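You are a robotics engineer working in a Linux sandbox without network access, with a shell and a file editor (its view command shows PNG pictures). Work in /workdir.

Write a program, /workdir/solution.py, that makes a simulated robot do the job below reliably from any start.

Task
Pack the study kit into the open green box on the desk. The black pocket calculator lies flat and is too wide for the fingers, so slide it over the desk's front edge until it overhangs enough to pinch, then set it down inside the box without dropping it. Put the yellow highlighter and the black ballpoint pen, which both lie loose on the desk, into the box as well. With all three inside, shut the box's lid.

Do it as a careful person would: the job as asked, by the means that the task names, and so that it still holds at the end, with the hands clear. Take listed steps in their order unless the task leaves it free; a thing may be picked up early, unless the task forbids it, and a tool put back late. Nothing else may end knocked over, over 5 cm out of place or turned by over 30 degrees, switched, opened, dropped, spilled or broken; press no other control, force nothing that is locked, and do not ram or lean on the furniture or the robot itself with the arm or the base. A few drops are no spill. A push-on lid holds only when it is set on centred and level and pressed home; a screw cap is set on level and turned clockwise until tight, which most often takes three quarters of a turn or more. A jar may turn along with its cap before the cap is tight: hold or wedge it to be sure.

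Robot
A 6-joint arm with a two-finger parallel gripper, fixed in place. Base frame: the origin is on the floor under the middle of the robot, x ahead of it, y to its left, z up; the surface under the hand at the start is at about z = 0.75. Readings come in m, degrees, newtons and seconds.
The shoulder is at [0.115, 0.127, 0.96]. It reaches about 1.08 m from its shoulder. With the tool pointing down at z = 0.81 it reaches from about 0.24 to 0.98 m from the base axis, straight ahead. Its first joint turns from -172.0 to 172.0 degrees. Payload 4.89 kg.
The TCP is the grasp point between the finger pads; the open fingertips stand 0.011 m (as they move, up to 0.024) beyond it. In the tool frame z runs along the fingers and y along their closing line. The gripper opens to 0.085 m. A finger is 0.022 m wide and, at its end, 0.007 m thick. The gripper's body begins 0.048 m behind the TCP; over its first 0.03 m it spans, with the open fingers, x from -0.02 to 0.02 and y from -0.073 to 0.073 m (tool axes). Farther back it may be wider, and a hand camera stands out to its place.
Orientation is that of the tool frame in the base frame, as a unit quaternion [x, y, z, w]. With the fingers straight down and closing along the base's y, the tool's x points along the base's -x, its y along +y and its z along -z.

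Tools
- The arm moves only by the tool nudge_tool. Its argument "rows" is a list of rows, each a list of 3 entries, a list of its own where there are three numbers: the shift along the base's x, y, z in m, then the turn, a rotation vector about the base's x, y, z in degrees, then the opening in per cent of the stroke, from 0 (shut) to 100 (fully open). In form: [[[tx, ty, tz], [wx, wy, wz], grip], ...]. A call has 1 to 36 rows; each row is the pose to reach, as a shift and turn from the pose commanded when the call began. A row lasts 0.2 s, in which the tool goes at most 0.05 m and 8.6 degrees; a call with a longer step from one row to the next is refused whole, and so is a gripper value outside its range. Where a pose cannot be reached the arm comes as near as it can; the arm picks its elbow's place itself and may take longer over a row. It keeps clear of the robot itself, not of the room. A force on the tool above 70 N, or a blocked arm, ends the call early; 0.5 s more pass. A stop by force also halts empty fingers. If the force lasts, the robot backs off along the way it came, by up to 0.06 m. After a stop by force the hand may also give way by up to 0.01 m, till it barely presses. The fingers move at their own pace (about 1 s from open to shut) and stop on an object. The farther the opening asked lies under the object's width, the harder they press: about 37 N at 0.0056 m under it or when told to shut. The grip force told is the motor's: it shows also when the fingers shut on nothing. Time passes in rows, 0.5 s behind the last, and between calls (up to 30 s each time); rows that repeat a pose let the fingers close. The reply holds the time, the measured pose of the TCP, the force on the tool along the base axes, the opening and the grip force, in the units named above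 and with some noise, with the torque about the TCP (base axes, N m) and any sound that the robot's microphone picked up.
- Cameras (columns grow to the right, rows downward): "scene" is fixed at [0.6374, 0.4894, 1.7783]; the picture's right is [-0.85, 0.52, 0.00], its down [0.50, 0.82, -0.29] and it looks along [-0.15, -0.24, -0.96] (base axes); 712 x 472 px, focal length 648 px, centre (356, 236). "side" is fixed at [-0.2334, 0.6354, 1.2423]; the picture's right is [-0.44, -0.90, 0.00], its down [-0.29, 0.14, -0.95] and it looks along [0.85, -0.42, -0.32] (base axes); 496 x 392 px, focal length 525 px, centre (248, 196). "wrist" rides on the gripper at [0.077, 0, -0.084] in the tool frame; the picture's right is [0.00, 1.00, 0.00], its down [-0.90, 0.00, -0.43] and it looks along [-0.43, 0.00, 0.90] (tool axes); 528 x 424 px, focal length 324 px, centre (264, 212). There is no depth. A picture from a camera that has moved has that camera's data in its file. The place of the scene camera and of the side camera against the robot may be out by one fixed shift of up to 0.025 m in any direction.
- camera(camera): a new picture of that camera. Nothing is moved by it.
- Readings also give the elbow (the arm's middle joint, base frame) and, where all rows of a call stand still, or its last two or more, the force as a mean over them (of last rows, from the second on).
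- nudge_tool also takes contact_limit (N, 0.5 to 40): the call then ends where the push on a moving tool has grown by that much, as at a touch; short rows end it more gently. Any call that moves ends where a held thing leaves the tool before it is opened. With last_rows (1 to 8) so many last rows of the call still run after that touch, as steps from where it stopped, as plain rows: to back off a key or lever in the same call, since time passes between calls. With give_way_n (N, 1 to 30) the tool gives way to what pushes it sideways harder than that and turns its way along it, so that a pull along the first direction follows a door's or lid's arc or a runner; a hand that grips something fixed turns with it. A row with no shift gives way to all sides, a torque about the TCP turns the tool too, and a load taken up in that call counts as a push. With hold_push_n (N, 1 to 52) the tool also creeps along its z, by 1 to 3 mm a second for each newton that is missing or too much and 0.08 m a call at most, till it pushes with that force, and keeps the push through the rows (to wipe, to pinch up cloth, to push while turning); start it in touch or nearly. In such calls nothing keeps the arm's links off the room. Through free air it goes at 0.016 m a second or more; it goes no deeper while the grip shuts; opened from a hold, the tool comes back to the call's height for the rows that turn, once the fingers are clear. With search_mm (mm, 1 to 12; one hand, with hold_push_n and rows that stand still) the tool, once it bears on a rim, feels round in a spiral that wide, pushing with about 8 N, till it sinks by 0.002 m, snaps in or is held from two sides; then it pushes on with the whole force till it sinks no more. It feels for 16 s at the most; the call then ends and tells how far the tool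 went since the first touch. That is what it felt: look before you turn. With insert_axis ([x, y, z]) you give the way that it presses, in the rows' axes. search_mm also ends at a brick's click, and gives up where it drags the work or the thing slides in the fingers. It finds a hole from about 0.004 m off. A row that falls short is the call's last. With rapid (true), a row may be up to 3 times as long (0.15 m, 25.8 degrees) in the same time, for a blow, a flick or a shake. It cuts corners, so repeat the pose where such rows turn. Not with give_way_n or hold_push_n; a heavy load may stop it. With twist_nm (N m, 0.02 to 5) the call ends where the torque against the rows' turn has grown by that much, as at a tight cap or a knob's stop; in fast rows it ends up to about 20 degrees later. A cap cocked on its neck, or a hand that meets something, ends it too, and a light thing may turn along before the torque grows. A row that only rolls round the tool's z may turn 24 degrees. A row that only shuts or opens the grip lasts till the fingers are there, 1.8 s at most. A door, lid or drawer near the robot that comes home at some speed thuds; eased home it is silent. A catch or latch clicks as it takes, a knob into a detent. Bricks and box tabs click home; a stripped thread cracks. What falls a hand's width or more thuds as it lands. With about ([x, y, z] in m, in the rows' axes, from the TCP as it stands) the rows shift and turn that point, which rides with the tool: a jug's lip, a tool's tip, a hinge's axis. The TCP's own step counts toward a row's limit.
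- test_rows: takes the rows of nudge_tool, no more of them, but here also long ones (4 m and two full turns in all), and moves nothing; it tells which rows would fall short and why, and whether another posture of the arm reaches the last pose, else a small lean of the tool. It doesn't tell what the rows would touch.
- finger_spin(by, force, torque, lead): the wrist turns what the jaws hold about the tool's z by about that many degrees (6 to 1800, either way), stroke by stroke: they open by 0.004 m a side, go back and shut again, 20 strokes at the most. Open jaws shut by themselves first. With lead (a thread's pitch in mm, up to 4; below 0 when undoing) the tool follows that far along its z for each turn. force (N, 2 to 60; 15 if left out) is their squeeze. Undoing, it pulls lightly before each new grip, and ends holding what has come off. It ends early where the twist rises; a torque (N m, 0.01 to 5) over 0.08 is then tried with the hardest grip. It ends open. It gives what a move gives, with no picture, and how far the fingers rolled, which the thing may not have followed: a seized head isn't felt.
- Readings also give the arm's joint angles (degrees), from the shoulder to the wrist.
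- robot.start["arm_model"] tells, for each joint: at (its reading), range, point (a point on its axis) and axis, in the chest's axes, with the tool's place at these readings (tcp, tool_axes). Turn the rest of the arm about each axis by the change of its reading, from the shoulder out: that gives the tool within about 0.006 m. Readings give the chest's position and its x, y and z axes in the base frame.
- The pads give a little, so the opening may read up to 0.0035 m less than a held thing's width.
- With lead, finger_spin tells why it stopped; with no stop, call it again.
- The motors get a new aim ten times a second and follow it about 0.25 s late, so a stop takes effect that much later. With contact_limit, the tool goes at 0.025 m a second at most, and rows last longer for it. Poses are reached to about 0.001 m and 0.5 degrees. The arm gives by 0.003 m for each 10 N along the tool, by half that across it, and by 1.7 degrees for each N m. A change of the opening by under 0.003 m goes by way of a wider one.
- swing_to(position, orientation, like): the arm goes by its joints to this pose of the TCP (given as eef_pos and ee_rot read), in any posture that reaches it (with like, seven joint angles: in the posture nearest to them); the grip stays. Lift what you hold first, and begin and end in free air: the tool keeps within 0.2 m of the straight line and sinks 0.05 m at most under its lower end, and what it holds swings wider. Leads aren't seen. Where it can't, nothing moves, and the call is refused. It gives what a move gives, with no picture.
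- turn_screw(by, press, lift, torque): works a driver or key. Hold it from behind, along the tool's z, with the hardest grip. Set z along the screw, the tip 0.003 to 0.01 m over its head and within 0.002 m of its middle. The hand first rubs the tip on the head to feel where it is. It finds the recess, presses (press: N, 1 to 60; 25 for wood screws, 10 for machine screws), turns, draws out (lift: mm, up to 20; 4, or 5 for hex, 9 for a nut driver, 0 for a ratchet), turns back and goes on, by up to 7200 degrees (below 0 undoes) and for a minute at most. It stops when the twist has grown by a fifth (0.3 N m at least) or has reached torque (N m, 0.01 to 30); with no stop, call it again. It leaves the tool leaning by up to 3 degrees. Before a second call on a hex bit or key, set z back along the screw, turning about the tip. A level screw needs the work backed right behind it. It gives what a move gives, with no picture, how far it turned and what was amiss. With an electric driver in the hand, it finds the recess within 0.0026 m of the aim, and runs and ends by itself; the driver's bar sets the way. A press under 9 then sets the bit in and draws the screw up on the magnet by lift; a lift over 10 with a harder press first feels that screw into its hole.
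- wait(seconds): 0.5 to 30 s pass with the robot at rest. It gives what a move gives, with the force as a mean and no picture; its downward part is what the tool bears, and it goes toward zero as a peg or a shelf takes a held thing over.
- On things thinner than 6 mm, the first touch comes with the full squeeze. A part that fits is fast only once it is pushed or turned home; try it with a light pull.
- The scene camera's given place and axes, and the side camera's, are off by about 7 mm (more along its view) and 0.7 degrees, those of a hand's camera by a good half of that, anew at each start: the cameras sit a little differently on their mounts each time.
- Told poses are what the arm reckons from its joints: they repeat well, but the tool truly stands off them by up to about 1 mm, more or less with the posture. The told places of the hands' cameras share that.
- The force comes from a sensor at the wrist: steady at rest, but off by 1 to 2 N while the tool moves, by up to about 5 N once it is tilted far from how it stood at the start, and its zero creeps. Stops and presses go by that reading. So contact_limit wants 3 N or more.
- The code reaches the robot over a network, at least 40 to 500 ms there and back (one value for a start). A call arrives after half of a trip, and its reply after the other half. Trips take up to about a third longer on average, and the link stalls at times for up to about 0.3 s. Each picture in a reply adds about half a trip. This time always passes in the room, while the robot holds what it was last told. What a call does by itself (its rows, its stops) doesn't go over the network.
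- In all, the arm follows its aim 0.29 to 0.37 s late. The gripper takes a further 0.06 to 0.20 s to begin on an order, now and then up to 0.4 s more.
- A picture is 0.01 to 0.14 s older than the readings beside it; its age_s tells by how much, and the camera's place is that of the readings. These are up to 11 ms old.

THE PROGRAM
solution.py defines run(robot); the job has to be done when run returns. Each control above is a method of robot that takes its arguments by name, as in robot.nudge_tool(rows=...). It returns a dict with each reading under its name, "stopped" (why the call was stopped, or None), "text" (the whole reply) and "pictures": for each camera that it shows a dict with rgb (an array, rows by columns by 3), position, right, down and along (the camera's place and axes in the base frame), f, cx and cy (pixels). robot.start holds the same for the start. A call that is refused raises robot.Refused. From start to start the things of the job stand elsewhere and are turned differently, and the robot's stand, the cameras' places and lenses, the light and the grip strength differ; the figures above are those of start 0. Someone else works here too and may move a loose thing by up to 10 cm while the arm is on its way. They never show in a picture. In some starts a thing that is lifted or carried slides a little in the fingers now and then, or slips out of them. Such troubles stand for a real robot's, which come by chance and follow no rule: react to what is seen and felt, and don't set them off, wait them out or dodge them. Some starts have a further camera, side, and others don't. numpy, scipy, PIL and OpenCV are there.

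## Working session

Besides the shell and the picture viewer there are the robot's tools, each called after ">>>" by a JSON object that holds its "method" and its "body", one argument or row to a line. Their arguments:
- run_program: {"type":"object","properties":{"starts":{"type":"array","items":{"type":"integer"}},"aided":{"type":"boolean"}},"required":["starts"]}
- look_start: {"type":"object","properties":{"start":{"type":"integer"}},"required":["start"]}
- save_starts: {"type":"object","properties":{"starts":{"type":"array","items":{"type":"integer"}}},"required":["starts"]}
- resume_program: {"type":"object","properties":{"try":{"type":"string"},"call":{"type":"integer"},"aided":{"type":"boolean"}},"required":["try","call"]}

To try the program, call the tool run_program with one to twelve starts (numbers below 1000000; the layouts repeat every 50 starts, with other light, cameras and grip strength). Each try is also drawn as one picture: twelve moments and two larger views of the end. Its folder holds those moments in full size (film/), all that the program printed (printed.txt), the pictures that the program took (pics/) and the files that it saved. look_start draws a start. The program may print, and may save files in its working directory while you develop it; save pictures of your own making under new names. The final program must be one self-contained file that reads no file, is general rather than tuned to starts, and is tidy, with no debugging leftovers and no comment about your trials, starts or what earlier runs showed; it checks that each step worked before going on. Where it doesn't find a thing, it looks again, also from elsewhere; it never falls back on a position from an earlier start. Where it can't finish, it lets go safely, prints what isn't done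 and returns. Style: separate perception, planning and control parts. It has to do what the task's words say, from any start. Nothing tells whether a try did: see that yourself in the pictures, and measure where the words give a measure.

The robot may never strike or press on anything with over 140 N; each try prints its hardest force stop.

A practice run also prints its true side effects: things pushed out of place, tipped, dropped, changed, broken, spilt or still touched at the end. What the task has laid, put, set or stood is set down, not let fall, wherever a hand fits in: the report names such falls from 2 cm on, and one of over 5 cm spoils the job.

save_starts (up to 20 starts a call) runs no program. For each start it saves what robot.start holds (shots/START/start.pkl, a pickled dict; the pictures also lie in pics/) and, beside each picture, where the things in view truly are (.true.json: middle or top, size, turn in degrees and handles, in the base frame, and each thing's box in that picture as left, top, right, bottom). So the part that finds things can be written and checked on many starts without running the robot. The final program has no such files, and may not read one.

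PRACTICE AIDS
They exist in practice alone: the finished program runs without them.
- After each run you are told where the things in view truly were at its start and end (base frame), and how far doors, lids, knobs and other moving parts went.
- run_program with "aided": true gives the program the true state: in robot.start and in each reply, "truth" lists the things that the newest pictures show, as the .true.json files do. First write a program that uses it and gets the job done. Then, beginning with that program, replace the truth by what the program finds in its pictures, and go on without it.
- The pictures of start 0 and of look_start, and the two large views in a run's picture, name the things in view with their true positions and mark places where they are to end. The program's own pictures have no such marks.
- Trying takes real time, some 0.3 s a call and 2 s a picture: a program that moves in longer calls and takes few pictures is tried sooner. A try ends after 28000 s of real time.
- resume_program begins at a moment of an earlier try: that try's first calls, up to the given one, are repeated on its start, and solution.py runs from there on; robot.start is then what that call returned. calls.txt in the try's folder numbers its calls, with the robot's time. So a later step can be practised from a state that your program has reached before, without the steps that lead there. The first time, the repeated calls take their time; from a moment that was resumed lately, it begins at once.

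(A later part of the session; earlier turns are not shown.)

```bash
cd /workdir && ls && ls runs runs/006_start0 && wc -l src/*.py && cat src/a_head.py src/b_see.py
```

```text
dev
pics
runs
shots
solution.py
src
start0
runs:
003_start0
004_start0
005_start19
005_start2
005_start28
005_start34
005_start8
006_start0

runs/006_start0:
calls.txt
film
film.png
log.txt
pics
printed.txt
solution.py
views.pkl
  116 src/a_head.py
  377 src/b_see.py
  178 src/c_plan.py
  396 src/d_ctl.py
   29 src/z_dev.py
 1096 total
"""Pack the calculator, the highlighter and the pen into the green box and shut its lid.

Lengths are in metres and angles in degrees, in the robot's base frame unless told otherwise.
"""
from dataclasses import dataclass

import cv2
import numpy as np
from scipy.optimize import least_squares
from scipy.spatial.transform import Rotation

# --------------------------------------------------------------------------------------
# Shapes and geometry
# --------------------------------------------------------------------------------------

DESK_Z = 0.75
CALC_WIDTH, CALC_LENGTH, CALC_THICK = 0.085, 0.135, 0.012
BOX_DEPTH, BOX_LENGTH, BOX_HEIGHT, BOX_WALL = 0.150, 0.200, 0.076, 0.003
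LID_LENGTH, LID_THICK, LID_OPEN = 0.152, 0.009, 105.0
STROKE = 0.085
PAD_WIDTH, PAD_THICK = 0.022, 0.007

X, Y, Z = np.eye(3)


def turn(axis, angle):
    return Rotation.from_rotvec(np.asarray(axis, float) * angle, degrees=True).as_matrix()


def sin(angle):
    return np.sin(np.radians(angle))


def cos(angle):
    return np.cos(np.radians(angle))


def heading(vector):
    return float(np.degrees(np.arctan2(vector[1], vector[0])))


def wrap(angle, period=360.0):
    return (angle + period / 2) % period - period / 2


def grid(xs, ys, zs):
    return np.array([(x, y, z) for x in xs for y in ys for z in zs], float)


@dataclass(frozen=True)
class Frame:
    """A frame on the desk top; its z counts from the desk's surface."""
    x: float
    y: float
    yaw: float

    @property
    def origin(self):
        return np.array([self.x, self.y, DESK_Z])

    @property
    def axes(self):
        return turn(Z, self.yaw)

    def to_base(self, points):
        return np.asarray(points, float) @ self.axes.T + self.origin

    def to_local(self, points):
        return (np.asarray(points, float) - self.origin) @ self.axes

    def moved(self, dx=0.0, dy=0.0, dyaw=0.0):
        x, y, _ = self.to_base([dx, dy, 0.0])
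        return Frame(x, y, self.yaw + dyaw)

    def distance(self, other):
        return float(np.hypot(self.x - other.x, self.y - other.y))


@dataclass(frozen=True)
class Pose:
    """A position with a rotation matrix."""
    position: np.ndarray
    axes: np.ndarray

    def to_base(self, points):
        return np.asarray(points, float) @ self.axes.T + self.position

    def shifted(self, shift):
        return Pose(self.position + shift, self.axes)

    def carrying(self, local):
        return Pose(self.to_base(local.position), self.axes @ local.axes)


def tip_reach(opening):
    """How far the fingertips stand beyond the TCP; they swing forward on a link as they shut."""
    return float(np.sqrt(0.0575 ** 2 - (opening / 2 - 0.0057) ** 2) - 0.033)


def finger_outline(opening):
    """The outer side of a finger as (y, z) in the tool frame, from its tip to the palm."""
    inner, tip, share = opening / 2, tip_reach(opening), opening / STROKE
    return np.array([(inner, tip), (inner + PAD_THICK, tip), (inner + 0.014, tip - 0.034),
                     (inner + 0.031, tip - 0.047), (0.062 + 0.008 * share ** 0.5, -0.060 - 0.024 * share),
                     (0.062 + 0.008 * share ** 0.5, -0.070 - 0.024 * share), (0.04, -0.1)])


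def finger_solids(pose, opening):
    """Convex hulls of the pad and of the linkage of each finger."""
    outline = finger_outline(opening)
    pad = np.vstack([outline[:3], (opening / 2, outline[3, 1])])
    linkage = np.vstack([outline[2:5], (opening / 2, outline[2, 1]), (0.0, -0.07)])
    return [pose.to_base([(x, side * y, z) for y, z in part for x in (-half, half)])
            for side in (-1, 1) for part, half in ((pad, PAD_WIDTH / 2), (linkage, 0.02))]


# --------------------------------------------------------------------------------------
# Perception
# --------------------------------------------------------------------------------------

WOOD = np.array([0.37, 0.53], np.float32)


class View:
    """A picture and its camera, whose place is put right by a mounting error (shift, turn)."""

    def __init__(self, picture, error=(0.0,) * 6, fingers=()):
        self.picture = picture
        self.fingers = fingers
        axes = np.array([picture[key] for key in ("right", "down", "along")], float).T
        self.position = np.array(picture["position"], float) + axes @ np.array(error[:3])
        self.axes = axes @ Rotation.from_rotvec(error[3:]).as_matrix()
        self.focal = picture["f"]
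        self.centre = np.array([picture["cx"], picture["cy"]]) - 0.5

    @property
    def rgb(self):
        return np.asarray(self.picture["rgb"], np.float32)

    def project(self, points):
        local = (np.asarray(points) - self.position) @ self.axes
        return self.centre + self.focal * local[..., :2] / np.maximum(local[..., 2:], 1e-3)

    def on_plane(self, pixels, z):
        flat = (np.asarray(pixels, float) - self.centre) / self.focal
        rays = np.concatenate([flat, np.ones_like(flat[..., :1])], axis=-1) @ self.axes.T
        return self.position + rays * (z - self.position[2]) / np.minimum(rays[..., 2:], -1e-3)

    def sample(self, image, points, outside=0.0):
        pixels = self.project(points).astype(np.float32)
        return cv2.remap(np.asarray(image, np.float32), pixels[..., 0], pixels[..., 1],
                         cv2.INTER_LINEAR, borderValue=(outside,) * 3)

    def chroma(self, blur=1.0):
        """Log ratios red/green and green/blue, freed of colour cast by the desk's wood."""
        log = np.log(cv2.GaussianBlur(self.rgb, (0, 0), blur) + 4.0)
        ratios = log[..., :2] - log[..., 1:]
        wood = (abs(ratios - WOOD) < (0.13, 0.25)).all(axis=-1) & (log[..., 1] > np.log(45.0))
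        if wood.mean() > 0.04:
            ratios -= np.median(ratios[wood], axis=0) - WOOD
        return ratios[..., 0], ratios[..., 1]

    def covered(self, solids):
        """The mask of convex solids, each given by its corners."""
        mask = np.zeros(self.picture["rgb"].shape[:2], np.uint8)
        for corners in solids:
            pixels = np.clip(self.project(corners), -5000, 5000).round().astype(np.int32)
            cv2.fillConvexPoly(mask, cv2.convexHull(pixels), 1)
        return mask

    def unseen(self):
        """The mask of the picture's border and of what the fingers hide."""
        mask = cv2.dilate(self.covered(self.fingers), disc(12))
        mask[:3], mask[-3:], mask[:, :3], mask[:, -3:] = 1, 1, 1, 1
        return mask > 0


def disc(radius):
    return cv2.getStructuringElement(cv2.MORPH_ELLIPSE, (2 * radius + 1,) * 2)


def raster(half_x, half_y, step, height):
    """Points of a level raster: x grows with the column and y with the row."""
    xs, ys = (np.arange(-round(half / step), round(half / step) + 1) * step
              for half in (half_x, half_y))
    x, y = np.meshgrid(xs, ys)
    return np.stack([x, y, np.full_like(x, height)], axis=-1)


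FACE_HALF = (0.040, 0.065)
FACE_HEIGHT = 0.0142
FACE_MARKS = grid((-0.03, 0.03), (-0.05, 0.04), (FACE_HEIGHT,))


def face_pattern(step, blur):
    """The calculator's light keys and display on its dark body."""
    fine = step / 4
    x, y, _ = np.moveaxis(raster(*(round(half / step) * step for half in FACE_HALF), fine, 0.0), -1, 0)

    def bands(values, middles, width):
        return sum(np.clip((width / 2 - abs(values - m)) / fine + 0.5, 0, 1) for m in middles)

    keys = bands(x, (np.arange(4) - 1.5) * 0.0181, 0.0157) * bands(y, np.arange(5) * 0.016 - 0.053, 0.0136)
    display = bands(x, [0.0], 0.0683) * bands(y, [0.0452], 0.0246)
    return cv2.GaussianBlur((keys + display).astype(np.float32), (0, 0), blur / fine)[::4, ::4]


def even_out(image, reach):
    """Takes soft shadows out of a picture."""
    return image / (cv2.GaussianBlur(image, (0, 0), reach) + 0.1 * image.mean() + 1e-6)


def match_turned(view, image, pattern, step, height, near, reach, yaws, count=1):
    """The best places of a level pattern for each of the turns, best first, as (score, frame)."""
    points = raster(reach + 0.09, reach + 0.09, step, height)
    rows, columns = pattern.shape
    found = []
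    for yaw in yaws:
        frame = Frame(near.x, near.y, yaw)
        top = view.sample(image, frame.to_base(points))
        mean = cv2.blur(top, (columns, rows))
        spread = np.sqrt(np.maximum(cv2.blur(top * top, (columns, rows)) - mean * mean, 0))
        scores = cv2.matchTemplate(top, pattern, cv2.TM_CCOEFF_NORMED)
        scores *= spread[rows // 2:-(rows // 2), columns // 2:-(columns // 2)] > 0.1 * image.std()
        for _ in range(count):
            _, score, _, (column, row) = cv2.minMaxLoc(scores)
            found.append((score, frame.moved(*points[row + rows // 2, column + columns // 2, :2])))
            cv2.ellipse(scores, (column, row), (columns, rows // 2), 0, 0, 360, 0, cv2.FILLED)
    return sorted(found, key=lambda item: -item[0])


def align_face(view, guess, lift=0.0):
    """Lays the face pattern on the picture. Gives the likeness and the pixels of FACE_MARKS."""
    step, margin = 0.001, 0.016
    pixel = np.linalg.norm(view.position - guess.origin) / view.focal
    points = raster(FACE_HALF[0] + margin, FACE_HALF[1] + margin, step, FACE_HEIGHT + lift)
    top = view.sample(cv2.GaussianBlur(view.rgb[..., 2], (0, 0), 0.6), guess.to_base(points))
    warp = np.array([[1, 0, margin / step], [0, 1, margin / step]], np.float32)
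    until = (cv2.TERM_CRITERIA_COUNT | cv2.TERM_CRITERIA_EPS, 60, 1e-5)
    try:
        _, warp = cv2.findTransformECC(face_pattern(step, 0.002), cv2.GaussianBlur(top, (0, 0), 1.7),
                                       warp, cv2.MOTION_EUCLIDEAN, until, None, 1)
        pattern = face_pattern(step, max(pixel, 0.0007))
        warp = np.vstack([warp, [0, 0, 1]]).astype(np.float32)
        for _ in range(2):
            laid = cv2.warpPerspective(pattern, warp, top.shape[::-1])
            light = (cv2.GaussianBlur(top * laid, (0, 0), 7) + 1e-3 * top.max()) \
                / (cv2.GaussianBlur(laid * laid, (0, 0), 7) + 1e-3)
            likeness, warp = cv2.findTransformECC(pattern, top / (light + 1e-3), warp,
                                                  cv2.MOTION_HOMOGRAPHY, until, None, 1)
    except cv2.error:
        return 0.0, None
    cells = cv2.perspectiveTransform((FACE_MARKS[None, :, :2] + FACE_HALF) / step, warp)[0]
    marks = points[0, 0] + np.c_[cells * step, np.zeros(len(cells))]
    return likeness, view.project(guess.to_base(marks))


def frame_of_marks(view, pixels, lift=0.0):
    """The calculator's frame from its marks, and how badly they fit a level calculator."""
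    seen = view.on_plane(pixels, DESK_Z + FACE_HEIGHT + lift) @ [1, 1j, 0]
    model = FACE_MARKS @ [1, 1j, 0]
    spin = np.exp(1j * np.angle(np.vdot(model - model.mean(), seen)))
    origin = (seen - spin * model).mean()
    misfit = float(abs(seen - spin * model - origin).max())
    return Frame(origin.real, origin.imag, float(np.angle(spin, deg=True))), misfit


def find_face(view, near, reach, lift=0.0):
    """The pixels of FACE_MARKS on a calculator that lies face up, or None."""
    step = 0.003
    pixel = np.linalg.norm(view.position - near.origin) / view.focal
    blue = cv2.GaussianBlur(view.rgb[..., 2], (0, 0), 0.0013 / pixel)
    matches = match_turned(view, blue, face_pattern(step, 0.0018), step, FACE_HEIGHT + lift,
                           near, reach, np.arange(-180.0, 180.0, 5.0))
    likeness, pixels = max((align_face(view, frame, lift) for _, frame in matches[:4]),
                           key=lambda item: item[0])
    global DBG;DBG=(matches[0][0],likeness)
    if likeness > 0.8 and frame_of_marks(view, pixels, lift)[1] < 0.006:
        return pixels
    return None


def solve_mounting(sightings):
    """The hand camera's mounting error from (picture, marks) of a calculator that lay still.

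    Gives the error and the pixel misfit that is left.
    """
    spread = np.array([0.004] * 3 + [np.radians(0.5)] * 3)
    first, _ = frame_of_marks(View(sightings[0][0]), sightings[0][1])

    def misfit(values):
        marks = Frame(*values[6:]).to_base(FACE_MARKS)
        return np.ravel([View(picture, values[:6]).project(marks) - pixels
                         for picture, pixels in sightings])

    fit = least_squares(lambda values: np.r_[misfit(values) / 0.4, values[:6] / spread],
                        np.r_[np.zeros(6), first.x, first.y, first.yaw], x_scale="jac")
    return fit.x[:6], float(np.sqrt(np.mean(misfit(fit.x) ** 2)))


def find_desk_edge(view, near, reach):
    """A frame on the desk's front edge with x pointing into the desk, or None."""
    red, _ = view.chroma()
    wood = np.where(view.unseen(), 0.0, np.where(red > 0.25, 1.0, -1.0))
    step, band = 0.003, 10
    points = raster(reach, 0.35, step, 0.0)
    best, edge = 0.0, None
    for dyaw in np.arange(-24.0, 25.0, 1.5):
        frame = near.moved(dyaw=dyaw)
        profile = view.sample(wood, frame.to_base(points)).sum(axis=0) * step
        means = np.convolve(profile, np.ones(band) / band, "valid")
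        rise = np.minimum(means[band:], (means[band:] - means[:-band]) / 2)
        if rise.max() > max(best, 0.05):
            best, edge = rise.max(), frame.moved(points[0, rise.argmax() + band, 0])
    if edge is None:
        return None

    step = 0.0005
    points = raster(0.02, 0.3, step, 0.0)[::8]
    world = edge.to_base(points)
    warmth = cv2.GaussianBlur(view.rgb[..., 0] - view.rgb[..., 1], (0, 0), 0.8)
    slope = np.gradient(cv2.GaussianBlur(view.sample(warmth, world), (0, 0), 1.5), axis=1)
    kinds = view.sample(wood, world)
    usable = (view.sample(view.unseen(), world, 1.0).max(axis=1) == 0) & (kinds[:, -20:].mean(axis=1) > 0.8)
    if usable.sum() < 15:
        return None
    across, along = points[0, slope[usable].argmax(axis=1), 0], points[usable, 0, 1]
    fit = least_squares(lambda line: line[0] + line[1] * along - across, [np.median(across), 0.0],
                        loss="cauchy", f_scale=0.0005, x_scale=0.001)
    inliers = along[abs(fit.fun) < 0.0015]
    if len(inliers) < 0.6 * len(along) or np.ptp(inliers) < 0.12:
        return None
    return edge.moved(fit.x[0], dyaw=-np.degrees(fit.x[1]))


@dataclass(frozen=True)
class Box:
    """The box, with the frame's x pointing to the hinge, and how far its lid is open."""
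    frame: Frame
    lid: float

    def lid_point(self, radius, rise, angle, along=0.0):
        """A point of the lid: so far from the hinge and so far over the lid's underside."""
        return self.frame.to_base([BOX_DEPTH / 2 - radius * cos(angle) + rise * sin(angle), along,
                                   BOX_HEIGHT + radius * sin(angle) + rise * cos(angle)])

    def solids(self):
        ends = (-BOX_LENGTH / 2, BOX_LENGTH / 2)
        body = self.frame.to_base(grid((-BOX_DEPTH / 2, BOX_DEPTH / 2), ends, (0.0, BOX_HEIGHT)))
        lid = [self.lid_point(radius, rise, self.lid, end)
               for radius, rise, end in grid((0.0, LID_LENGTH), (0.001, LID_THICK), ends)]
        return body, np.array(lid)


def outline_distance(view, solids, pixels):
    """How far pixels lie outside the outline of convex solids."""
    distances = []
    for corners in solids:
        projected = view.project(corners)
        hull = projected[cv2.convexHull(projected.astype(np.float32), returnPoints=False)[:, 0]]
        sides = np.roll(hull, -1, axis=0) - hull
        normals = np.c_[sides[:, 1], -sides[:, 0]] / (np.linalg.norm(sides, axis=1)[:, None] + 1e-9)
        distances.append((pixels @ normals.T - (hull * normals).sum(axis=1)).max(axis=1))
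    return np.min(distances, axis=0)


def find_box(view, guess=None):
    """Fits the outline of box and lid to the largest green patch. Gives a Box or None."""
    red, yellow = view.chroma()
    green = ((red < 0.0) & (yellow - 2 * red > 0.5)).astype(np.uint8)
    green = cv2.morphologyEx(cv2.morphologyEx(green, cv2.MORPH_OPEN, disc(1)), cv2.MORPH_CLOSE, disc(4))
    contours, _ = cv2.findContours(green, cv2.RETR_EXTERNAL, cv2.CHAIN_APPROX_NONE)
    contour = max(contours, key=cv2.contourArea, default=None)
    if contour is None or cv2.contourArea(contour) < 1500:
        return None
    seen = ~view.unseen()
    patch = (cv2.drawContours(np.zeros_like(green), [contour], 0, 1, cv2.FILLED) > 0) & seen
    outline = contour[::3, 0]
    outline = outline[seen[outline[:, 1], outline[:, 0]]]
    if len(outline) < 40:
        return None

    def fit(start):
        values = [start.frame.x, start.frame.y, start.frame.yaw, start.lid, 0.0]
        for scale in (10.0, 1.0):
            values = least_squares(
                lambda v: outline_distance(view, Box(Frame(*v[:3]), v[3]).solids(), outline) - v[4],
                values, loss="cauchy", f_scale=scale, x_scale=[0.001, 0.001, 0.5, 1.0, 0.5], max_nfev=30,
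                bounds=([-np.inf] * 3 + [-3.0, -2.0], [np.inf] * 3 + [LID_OPEN + 10.0, 2.0])).x
        box = Box(Frame(values[0], values[1], wrap(values[2])), values[3])
        model = (view.covered(box.solids()) > 0) & seen
        return (model & patch).sum() / (model | patch).sum(), box

    overlap, box = fit(guess) if guess else (0.0, None)
    if overlap < 0.93:
        x, y, _ = view.on_plane(np.argwhere(patch).mean(axis=0)[::-1], DESK_Z + BOX_HEIGHT)
        starts = [Box(Frame(x, y, yaw).moved(-0.04 * lid / LID_OPEN), lid)
                  for yaw in (-50.0, -20.0, 0.0, 20.0, 50.0) for lid in (LID_OPEN, 5.0)]
        overlap, box = max([(overlap, box)] + [fit(start) for start in starts], key=lambda item: item[0])
    global DBG;DBG=(overlap,outline)
    return box if overlap > 0.88 else None


@dataclass(frozen=True)
class Rod:
    """A pen-like thing; its frame's x runs along it."""
    name: str
    length: float
    thick: float
    yellow: bool


HIGHLIGHTER = Rod("highlighter", 0.120, 0.014, True)
PEN = Rod("pen", 0.135, 0.008, False)


def rod_mask(view, rod, near):
    """Pixels that may belong to the rod: yellow ones, or narrow dark streaks."""
    if rod.yellow:
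        red, yellow = view.chroma(0.7)
        return (yellow > 1.05) & (red > -0.1) & (red < 0.35) & (view.rgb[..., 1] > 20)
    pixel = np.linalg.norm(view.position - near.origin) / view.focal
    value = cv2.GaussianBlur(view.rgb, (0, 0), 0.7).max(axis=-1)
    around = cv2.morphologyEx(value, cv2.MORPH_CLOSE, disc(int(0.009 / pixel) + 2))
    return (value < 0.55 * around - 3) & ~view.unseen()


def fit_rod(view, mask, rod, frame, height):
    """Centres a frame on the streak under it. Gives None if the streak isn't the rod's size."""
    step = 0.0005
    points = raster(rod.length / 2 + 0.04, rod.thick / 2 + 0.005, step, height)
    for _ in range(2):
        inside = view.sample(mask, frame.to_base(points)) > 0.5
        if inside.sum() < 500:
            return None
        _, labels = cv2.connectedComponents(cv2.dilate(inside.astype(np.uint8), np.ones((1, 9), np.uint8)))
        x, y, _ = points[inside & (labels == np.bincount(labels[inside]).argmax())].T
        if np.ptp(x) < rod.length / 2:
            return None
        slope, offset = np.polyfit(x, y, 1)
        middle = (x.min() + x.max()) / 2
        frame = frame.moved(middle, offset + slope * middle, np.degrees(slope))
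    thick = len(x) * step ** 2 / np.ptp(x)
    return frame if abs(np.ptp(x) - rod.length) < 0.02 and 0.65 < thick / rod.thick < 1.8 else None


def stands_out(view, frame, height):
    """Whether a dark streak has the same light ground on both sides, unlike a rim or a shadow."""
    left, middle, right = (
        view.sample(view.rgb, frame.moved(dy=offset).to_base(raster(0.045, 0.001, 0.001, height))).mean(axis=0)
        for offset in (-0.013, 0.0, 0.013))
    ratio = np.median(np.log((left + 4) / (right + 4)), axis=0)
    darkness = np.median(middle.max(axis=1) / (np.minimum(left.max(axis=1), right.max(axis=1)) + 1))
    return np.ptp(ratio) < 0.35 and darkness < 0.55


def find_rod(view, rod, near, reach, allowed):
    """The frame of a rod that lies level at a place for which allowed(frame) holds, or None."""
    mask = rod_mask(view, rod, near).astype(np.float32)
    step, height = 0.002, rod.thick / 2
    x, y, _ = np.moveaxis(raster(rod.length / 2 + 0.025, rod.thick / 2 + 0.012, step, 0.0), -1, 0)
    bar = ((abs(x) < rod.length / 2) & (abs(y) <= rod.thick / 2)).astype(np.float32)
    matches = match_turned(view, cv2.GaussianBlur(mask, (0, 0), 1.0), cv2.GaussianBlur(bar, (0, 0), 0.8),
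                           step, height, near, reach, np.arange(-90.0, 90.0, 4.0), count=4)
    for score, guess in matches:
        if score > 0.5 and allowed(guess):
            frame = fit_rod(view, mask, rod, guess, height)
            if frame and (rod.yellow or stands_out(view, frame, height)):
                return frame
    return None


def rod_in_box(rod, view, box, earlier_view, earlier_box):
    """Whether a streak of the rod's colour has appeared in the box since an earlier view."""
    step = 0.001
    points = raster(BOX_DEPTH / 2 - BOX_WALL, BOX_LENGTH / 2 - BOX_WALL, step, BOX_WALL + FACE_HEIGHT)
    if rod.yellow:
        mask = view.sample(rod_mask(view, rod, box.frame), box.frame.to_base(points)) > 0.5
    else:
        now, before = (v.sample(cv2.GaussianBlur(v.rgb[..., 1], (0, 0), 0.8), b.frame.to_base(points)) + 4
                       for v, b in ((view, box), (earlier_view, earlier_box)))
        change = now / before
        mask = change < 0.6 * cv2.morphologyEx(np.minimum(change, np.median(change)), cv2.MORPH_CLOSE, disc(9))
    mask = cv2.morphologyEx(mask.astype(np.uint8), cv2.MORPH_OPEN, disc(2))
    print('   in-box share', mask.sum() * step ** 2 / (rod.length * rod.thick))  #DEV
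    return mask.sum() * step ** 2 > 0.2 * rod.length * rod.thick


def find_calculator(view, near, reach, lift=0.0):
    marks = find_face(view, near, reach, lift)
    return None if marks is None else frame_of_marks(view, marks, lift)[0]
```

```bash
cd /workdir && cat src/c_plan.py
```

```text
# --------------------------------------------------------------------------------------
# Planning
# --------------------------------------------------------------------------------------

TRAVEL_Z = DESK_Z + 0.29        # the fingertips pass over the open lid
OVERHANG = 0.030                # of the calculator's long side; its middle stays on the desk
SET_DOWN_PITCH = 58.0           # the shallowest slope at which the hand clears the front wall
CAMERA_IN_TOOL = np.array([0.077, 0.0, -0.084])


@dataclass(frozen=True)
class Step:
    """A pose of the tool with the fingers' opening."""
    pose: Pose
    opening: float


def downward(yaw=0.0, tilt=0.0):
    """Tool axes with the fingers down, closing along the y of a frame turned by yaw."""
    return turn(Z, yaw) @ turn(Y, tilt) @ np.diag([-1.0, 1.0, -1.0])


def forward(yaw, pitch, lean=0.0):
    """Tool axes pointing along yaw and pitch under the level, one finger over the other."""
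    return turn(Z, yaw) @ turn(Y, pitch) @ np.array([Y, Z, X]).T @ turn(Y, lean)


def viewpoint(target, distance, yaw=0.0, tilt=0.0):
    """The pose from which the hand camera sees a point in the part that the fingers leave free."""
    axes = downward(yaw, tilt)
    return Pose(target - axes @ (CAMERA_IN_TOOL + distance * np.array([-sin(15), 0.0, cos(15)])), axes)


def hand_points(step):
    """Points on the outside of the fingers, the gripper's body and its camera."""
    outline = finger_outline(step.opening)
    sides = np.concatenate([np.linspace(a, b, 8) for a, b in zip(outline, outline[1:])])
    fingers = [(x, side * y, z) for y, z in sides for side in (-1, 1) for x in (-0.012, 0.012)]
    body = [(0.042 * cos(a), 0.042 * sin(a), z) for a in range(0, 360, 30) for z in np.arange(-0.27, -0.06, 0.02)]
    camera = grid((0.06, 0.085, 0.11), (-0.025, 0.0, 0.025), (-0.12, -0.095, -0.07))
    return step.pose.to_base(np.vstack([fingers, body, camera]))


def block_distance(points, low, high):
    beyond = np.maximum(np.asarray(low) - points, points - np.asarray(high))
    return np.linalg.norm(np.maximum(beyond, 0), axis=-1) + np.minimum(beyond.max(axis=-1), 0)


def box_clearance(box, points, hollow=False):
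    """The least distance from points to the lid and to the box, or to its walls if hollow."""
    local = box.frame.to_local(points)
    half = np.array([BOX_DEPTH / 2, BOX_LENGTH / 2, 0.0])
    body = block_distance(local, -half - Z, half + BOX_HEIGHT * Z)
    if hollow:
        inner = half - (BOX_WALL, BOX_WALL, -1.0)
        body = np.maximum(body, -block_distance(local, -inner, inner))
    on_lid = (local - (BOX_DEPTH / 2, 0.0, BOX_HEIGHT)) @ turn(Y, box.lid)
    lid = block_distance(on_lid, (-LID_LENGTH - 0.008, -half[1], 0.0), (0.0, half[1], LID_THICK))
    return float(min(body.min(), lid.min()))


def wrist_yaws(frame, box, height, opening):
    """The tool's two yaws that line up with a frame, the one with room and a short turn first."""
    def cost(yaw):
        step = Step(Pose(frame.origin + height * Z, downward(yaw)), opening)
        return abs(yaw) + 10000 * max(0.0, 0.015 - box_clearance(box, hand_points(step)))
    return sorted((wrap(frame.yaw), wrap(frame.yaw + 180)), key=cost)


def between(first, second, count):
    values = np.linspace((first.x, first.y, first.yaw), (second.x, second.y, second.yaw), count + 1)
    return [Frame(*value) for value in values[1:]]


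def plan_slide(calculator, edge, box, rods):
    """Frames for the calculator: a spot with room, turned square there, and over the edge."""
    half = np.array([CALC_WIDTH / 2, CALC_LENGTH / 2, 1.0])
    footprint = grid(np.linspace(-half[0], half[0], 7), np.linspace(-half[1] - 0.006, half[1] + 0.006, 11), [0.01])
    pens = [frame.to_base(grid(np.linspace(-0.07, 0.07, 8), [0.0], [0.0])) for frame in rods]
    square = calculator.yaw + wrap(edge.yaw - calculator.yaw, 180)
    _, along, _ = edge.to_local(calculator.origin)

    def at(inward, sideways, yaw):
        return Frame(*edge.to_base([inward, along + sideways, 0.0])[:2], yaw)

    def crowding(frames):
        gap = box_clearance(box, np.vstack([frame.to_base(footprint) for frame in frames]))
        pen_gap = min((block_distance(frame.to_local(pen), -half, half).min()
                       for frame in frames for pen in pens), default=1.0)
        return 60 * max(0.0, 0.012 - gap) + 15 * max(0.0, 0.015 - pen_gap)

    def way_to(spot):
        return between(calculator, spot, 3) + between(spot, Frame(spot.x, spot.y, square), 6)

    spots = [at(inward, sideways, calculator.yaw)
             for inward in (0.06, 0.08, 0.10) for sideways in np.arange(-0.14, 0.15, 0.01)]
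    spot = min(spots, key=lambda spot: spot.distance(calculator) + crowding(way_to(spot)))
    turned = Frame(spot.x, spot.y, square)

    def cost(goal):
        wrist = goal.to_base([-0.32, 0.0, 0.0])
        cramped = max(0.0, 0.25 - np.hypot(wrist[0] - 0.06, wrist[1])) + max(0.0, 0.12 - goal.y)
        return goal.distance(spot) + 4 * cramped + crowding(between(turned, goal, 5) + [goal.moved(0.035)])

    goal = min((at(CALC_WIDTH / 2 - OVERHANG, sideways, edge.yaw) for sideways in np.arange(-0.2, 0.25, 0.005)),
               key=cost)
    return spot, turned, Frame(goal.x, goal.y, square)


def lower_pad_at(point, axes, depth, opening):
    """The step that has the lower finger's pad touch a point so far back from its tip."""
    return Step(Pose(point + axes @ (0.0, opening / 2, depth - tip_reach(opening)), axes), opening)


def plan_pinch(calculator, edge, lean):
    """The level pose that pinches the overhang, and how deep the fingers then lie on it."""
    frame = Frame(calculator.x, calculator.y, edge.yaw + wrap(calculator.yaw - edge.yaw, 180))
    rim = frame.to_base([-CALC_WIDTH / 2, -0.012 * sin(lean), 0.001])
    skew = lean + frame.yaw - edge.yaw
    depth = (-edge.to_local(rim)[0] - 0.004 - PAD_WIDTH / 2 * abs(sin(skew))) / cos(skew)
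    return lower_pad_at(rim, forward(frame.yaw, 0.0, lean), depth, CALC_THICK).pose, depth


def leaning_step(box, foot, slope, pitch, lean, depth, opening):
    """The step that props the calculator at a slope, its low edge so far from the back wall."""
    top = box.frame.to_base([BOX_DEPTH / 2 - BOX_WALL - foot - CALC_WIDTH * cos(slope), 0.0,
                             BOX_WALL + CALC_WIDTH * sin(slope)])
    return lower_pad_at(top, forward(box.frame.yaw, pitch, lean), depth, opening)


def plan_carry(pinch, depth, lean, edge, box):
    """Poses from the pinch, over the desk all the way, till the far edge meets the box's floor."""
    landing = leaning_step(box, 0.018, SET_DOWN_PITCH, SET_DOWN_PITCH, lean, depth, CALC_THICK).pose
    above = landing.shifted((BOX_HEIGHT + 0.022) * Z - 0.015 * box.frame.axes[:, 0])
    lifted = pinch.shifted(0.025 * Z)
    inward = pinch.shifted(0.04 * Z + 0.025 * edge.axes[:, 0])
    raised = np.r_[(pinch.position + 0.045 * edge.axes[:, 0])[:2], above.position[2]]
    return [lifted, inward, Pose(raised, above.axes), above, landing.shifted(0.02 * Z), landing]


def plan_lay_down(box, depth, lean, last_lean):
    """Steps that open the fingers and let the calculator's high edge down along the lower pad.

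    The hand stands up meanwhile, so that it fits between the calculator and the front wall.
    """
    keys = np.array([
        # foot, slope, pitch, lean, depth, opening
        (0.018, SET_DOWN_PITCH, SET_DOWN_PITCH, lean, depth, CALC_THICK),
        (0.018, 54.0, 60.0, lean, depth, 0.028),
        (0.014, 42.0, 75.0, last_lean, depth, 0.046),
        (0.008, 25.0, 78.0, last_lean, min(depth, 0.02), 0.054),
        (0.005, 11.0, 78.0, last_lean, -0.002, 0.054)])
    return [leaning_step(box, *values) for a, b in zip(keys, keys[1:]) for values in np.linspace(a, b, 9)[1:]]


def rod_pose(frame, yaw, height, roll=0.0):
    """The pose whose nearly shut fingertips are so high over a frame's origin."""
    axes = turn(Z, yaw) @ turn(X, roll) @ downward()
    return Pose(frame.origin + height * Z - tip_reach(0.012) * axes[:, 2], axes)


def plan_lid(box, lean):
    """Steps that take the lid's edge between the fingers and follow its arc till it is shut."""
    opening, depth = 0.044, 0.022

    def step(angle, gap=0.0, back=0.0):
        pitch = np.interp(angle, (0.0, 70.0), (45.0, 75.0))
        axes = forward(box.frame.yaw, pitch, lean)
        inward = forward(box.frame.yaw, min(pitch, angle))[:, 2]
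        tip = box.lid_point(LID_LENGTH, LID_THICK, angle) + depth * inward
        reach = tip_reach(opening) + PAD_WIDTH / 2 * abs(sin(lean)) + back
        return Step(Pose(tip + axes @ (0.0, gap - opening / 2, -reach), axes), opening)

    start = LID_OPEN if box.lid > LID_OPEN - 12 else box.lid
    approach = [step(start, 0.012, 0.06), step(start, 0.012)]
    return approach, [step(angle) for angle in np.linspace(start, 2.0, int(start / 3) + 2)], step(-1.5)
```

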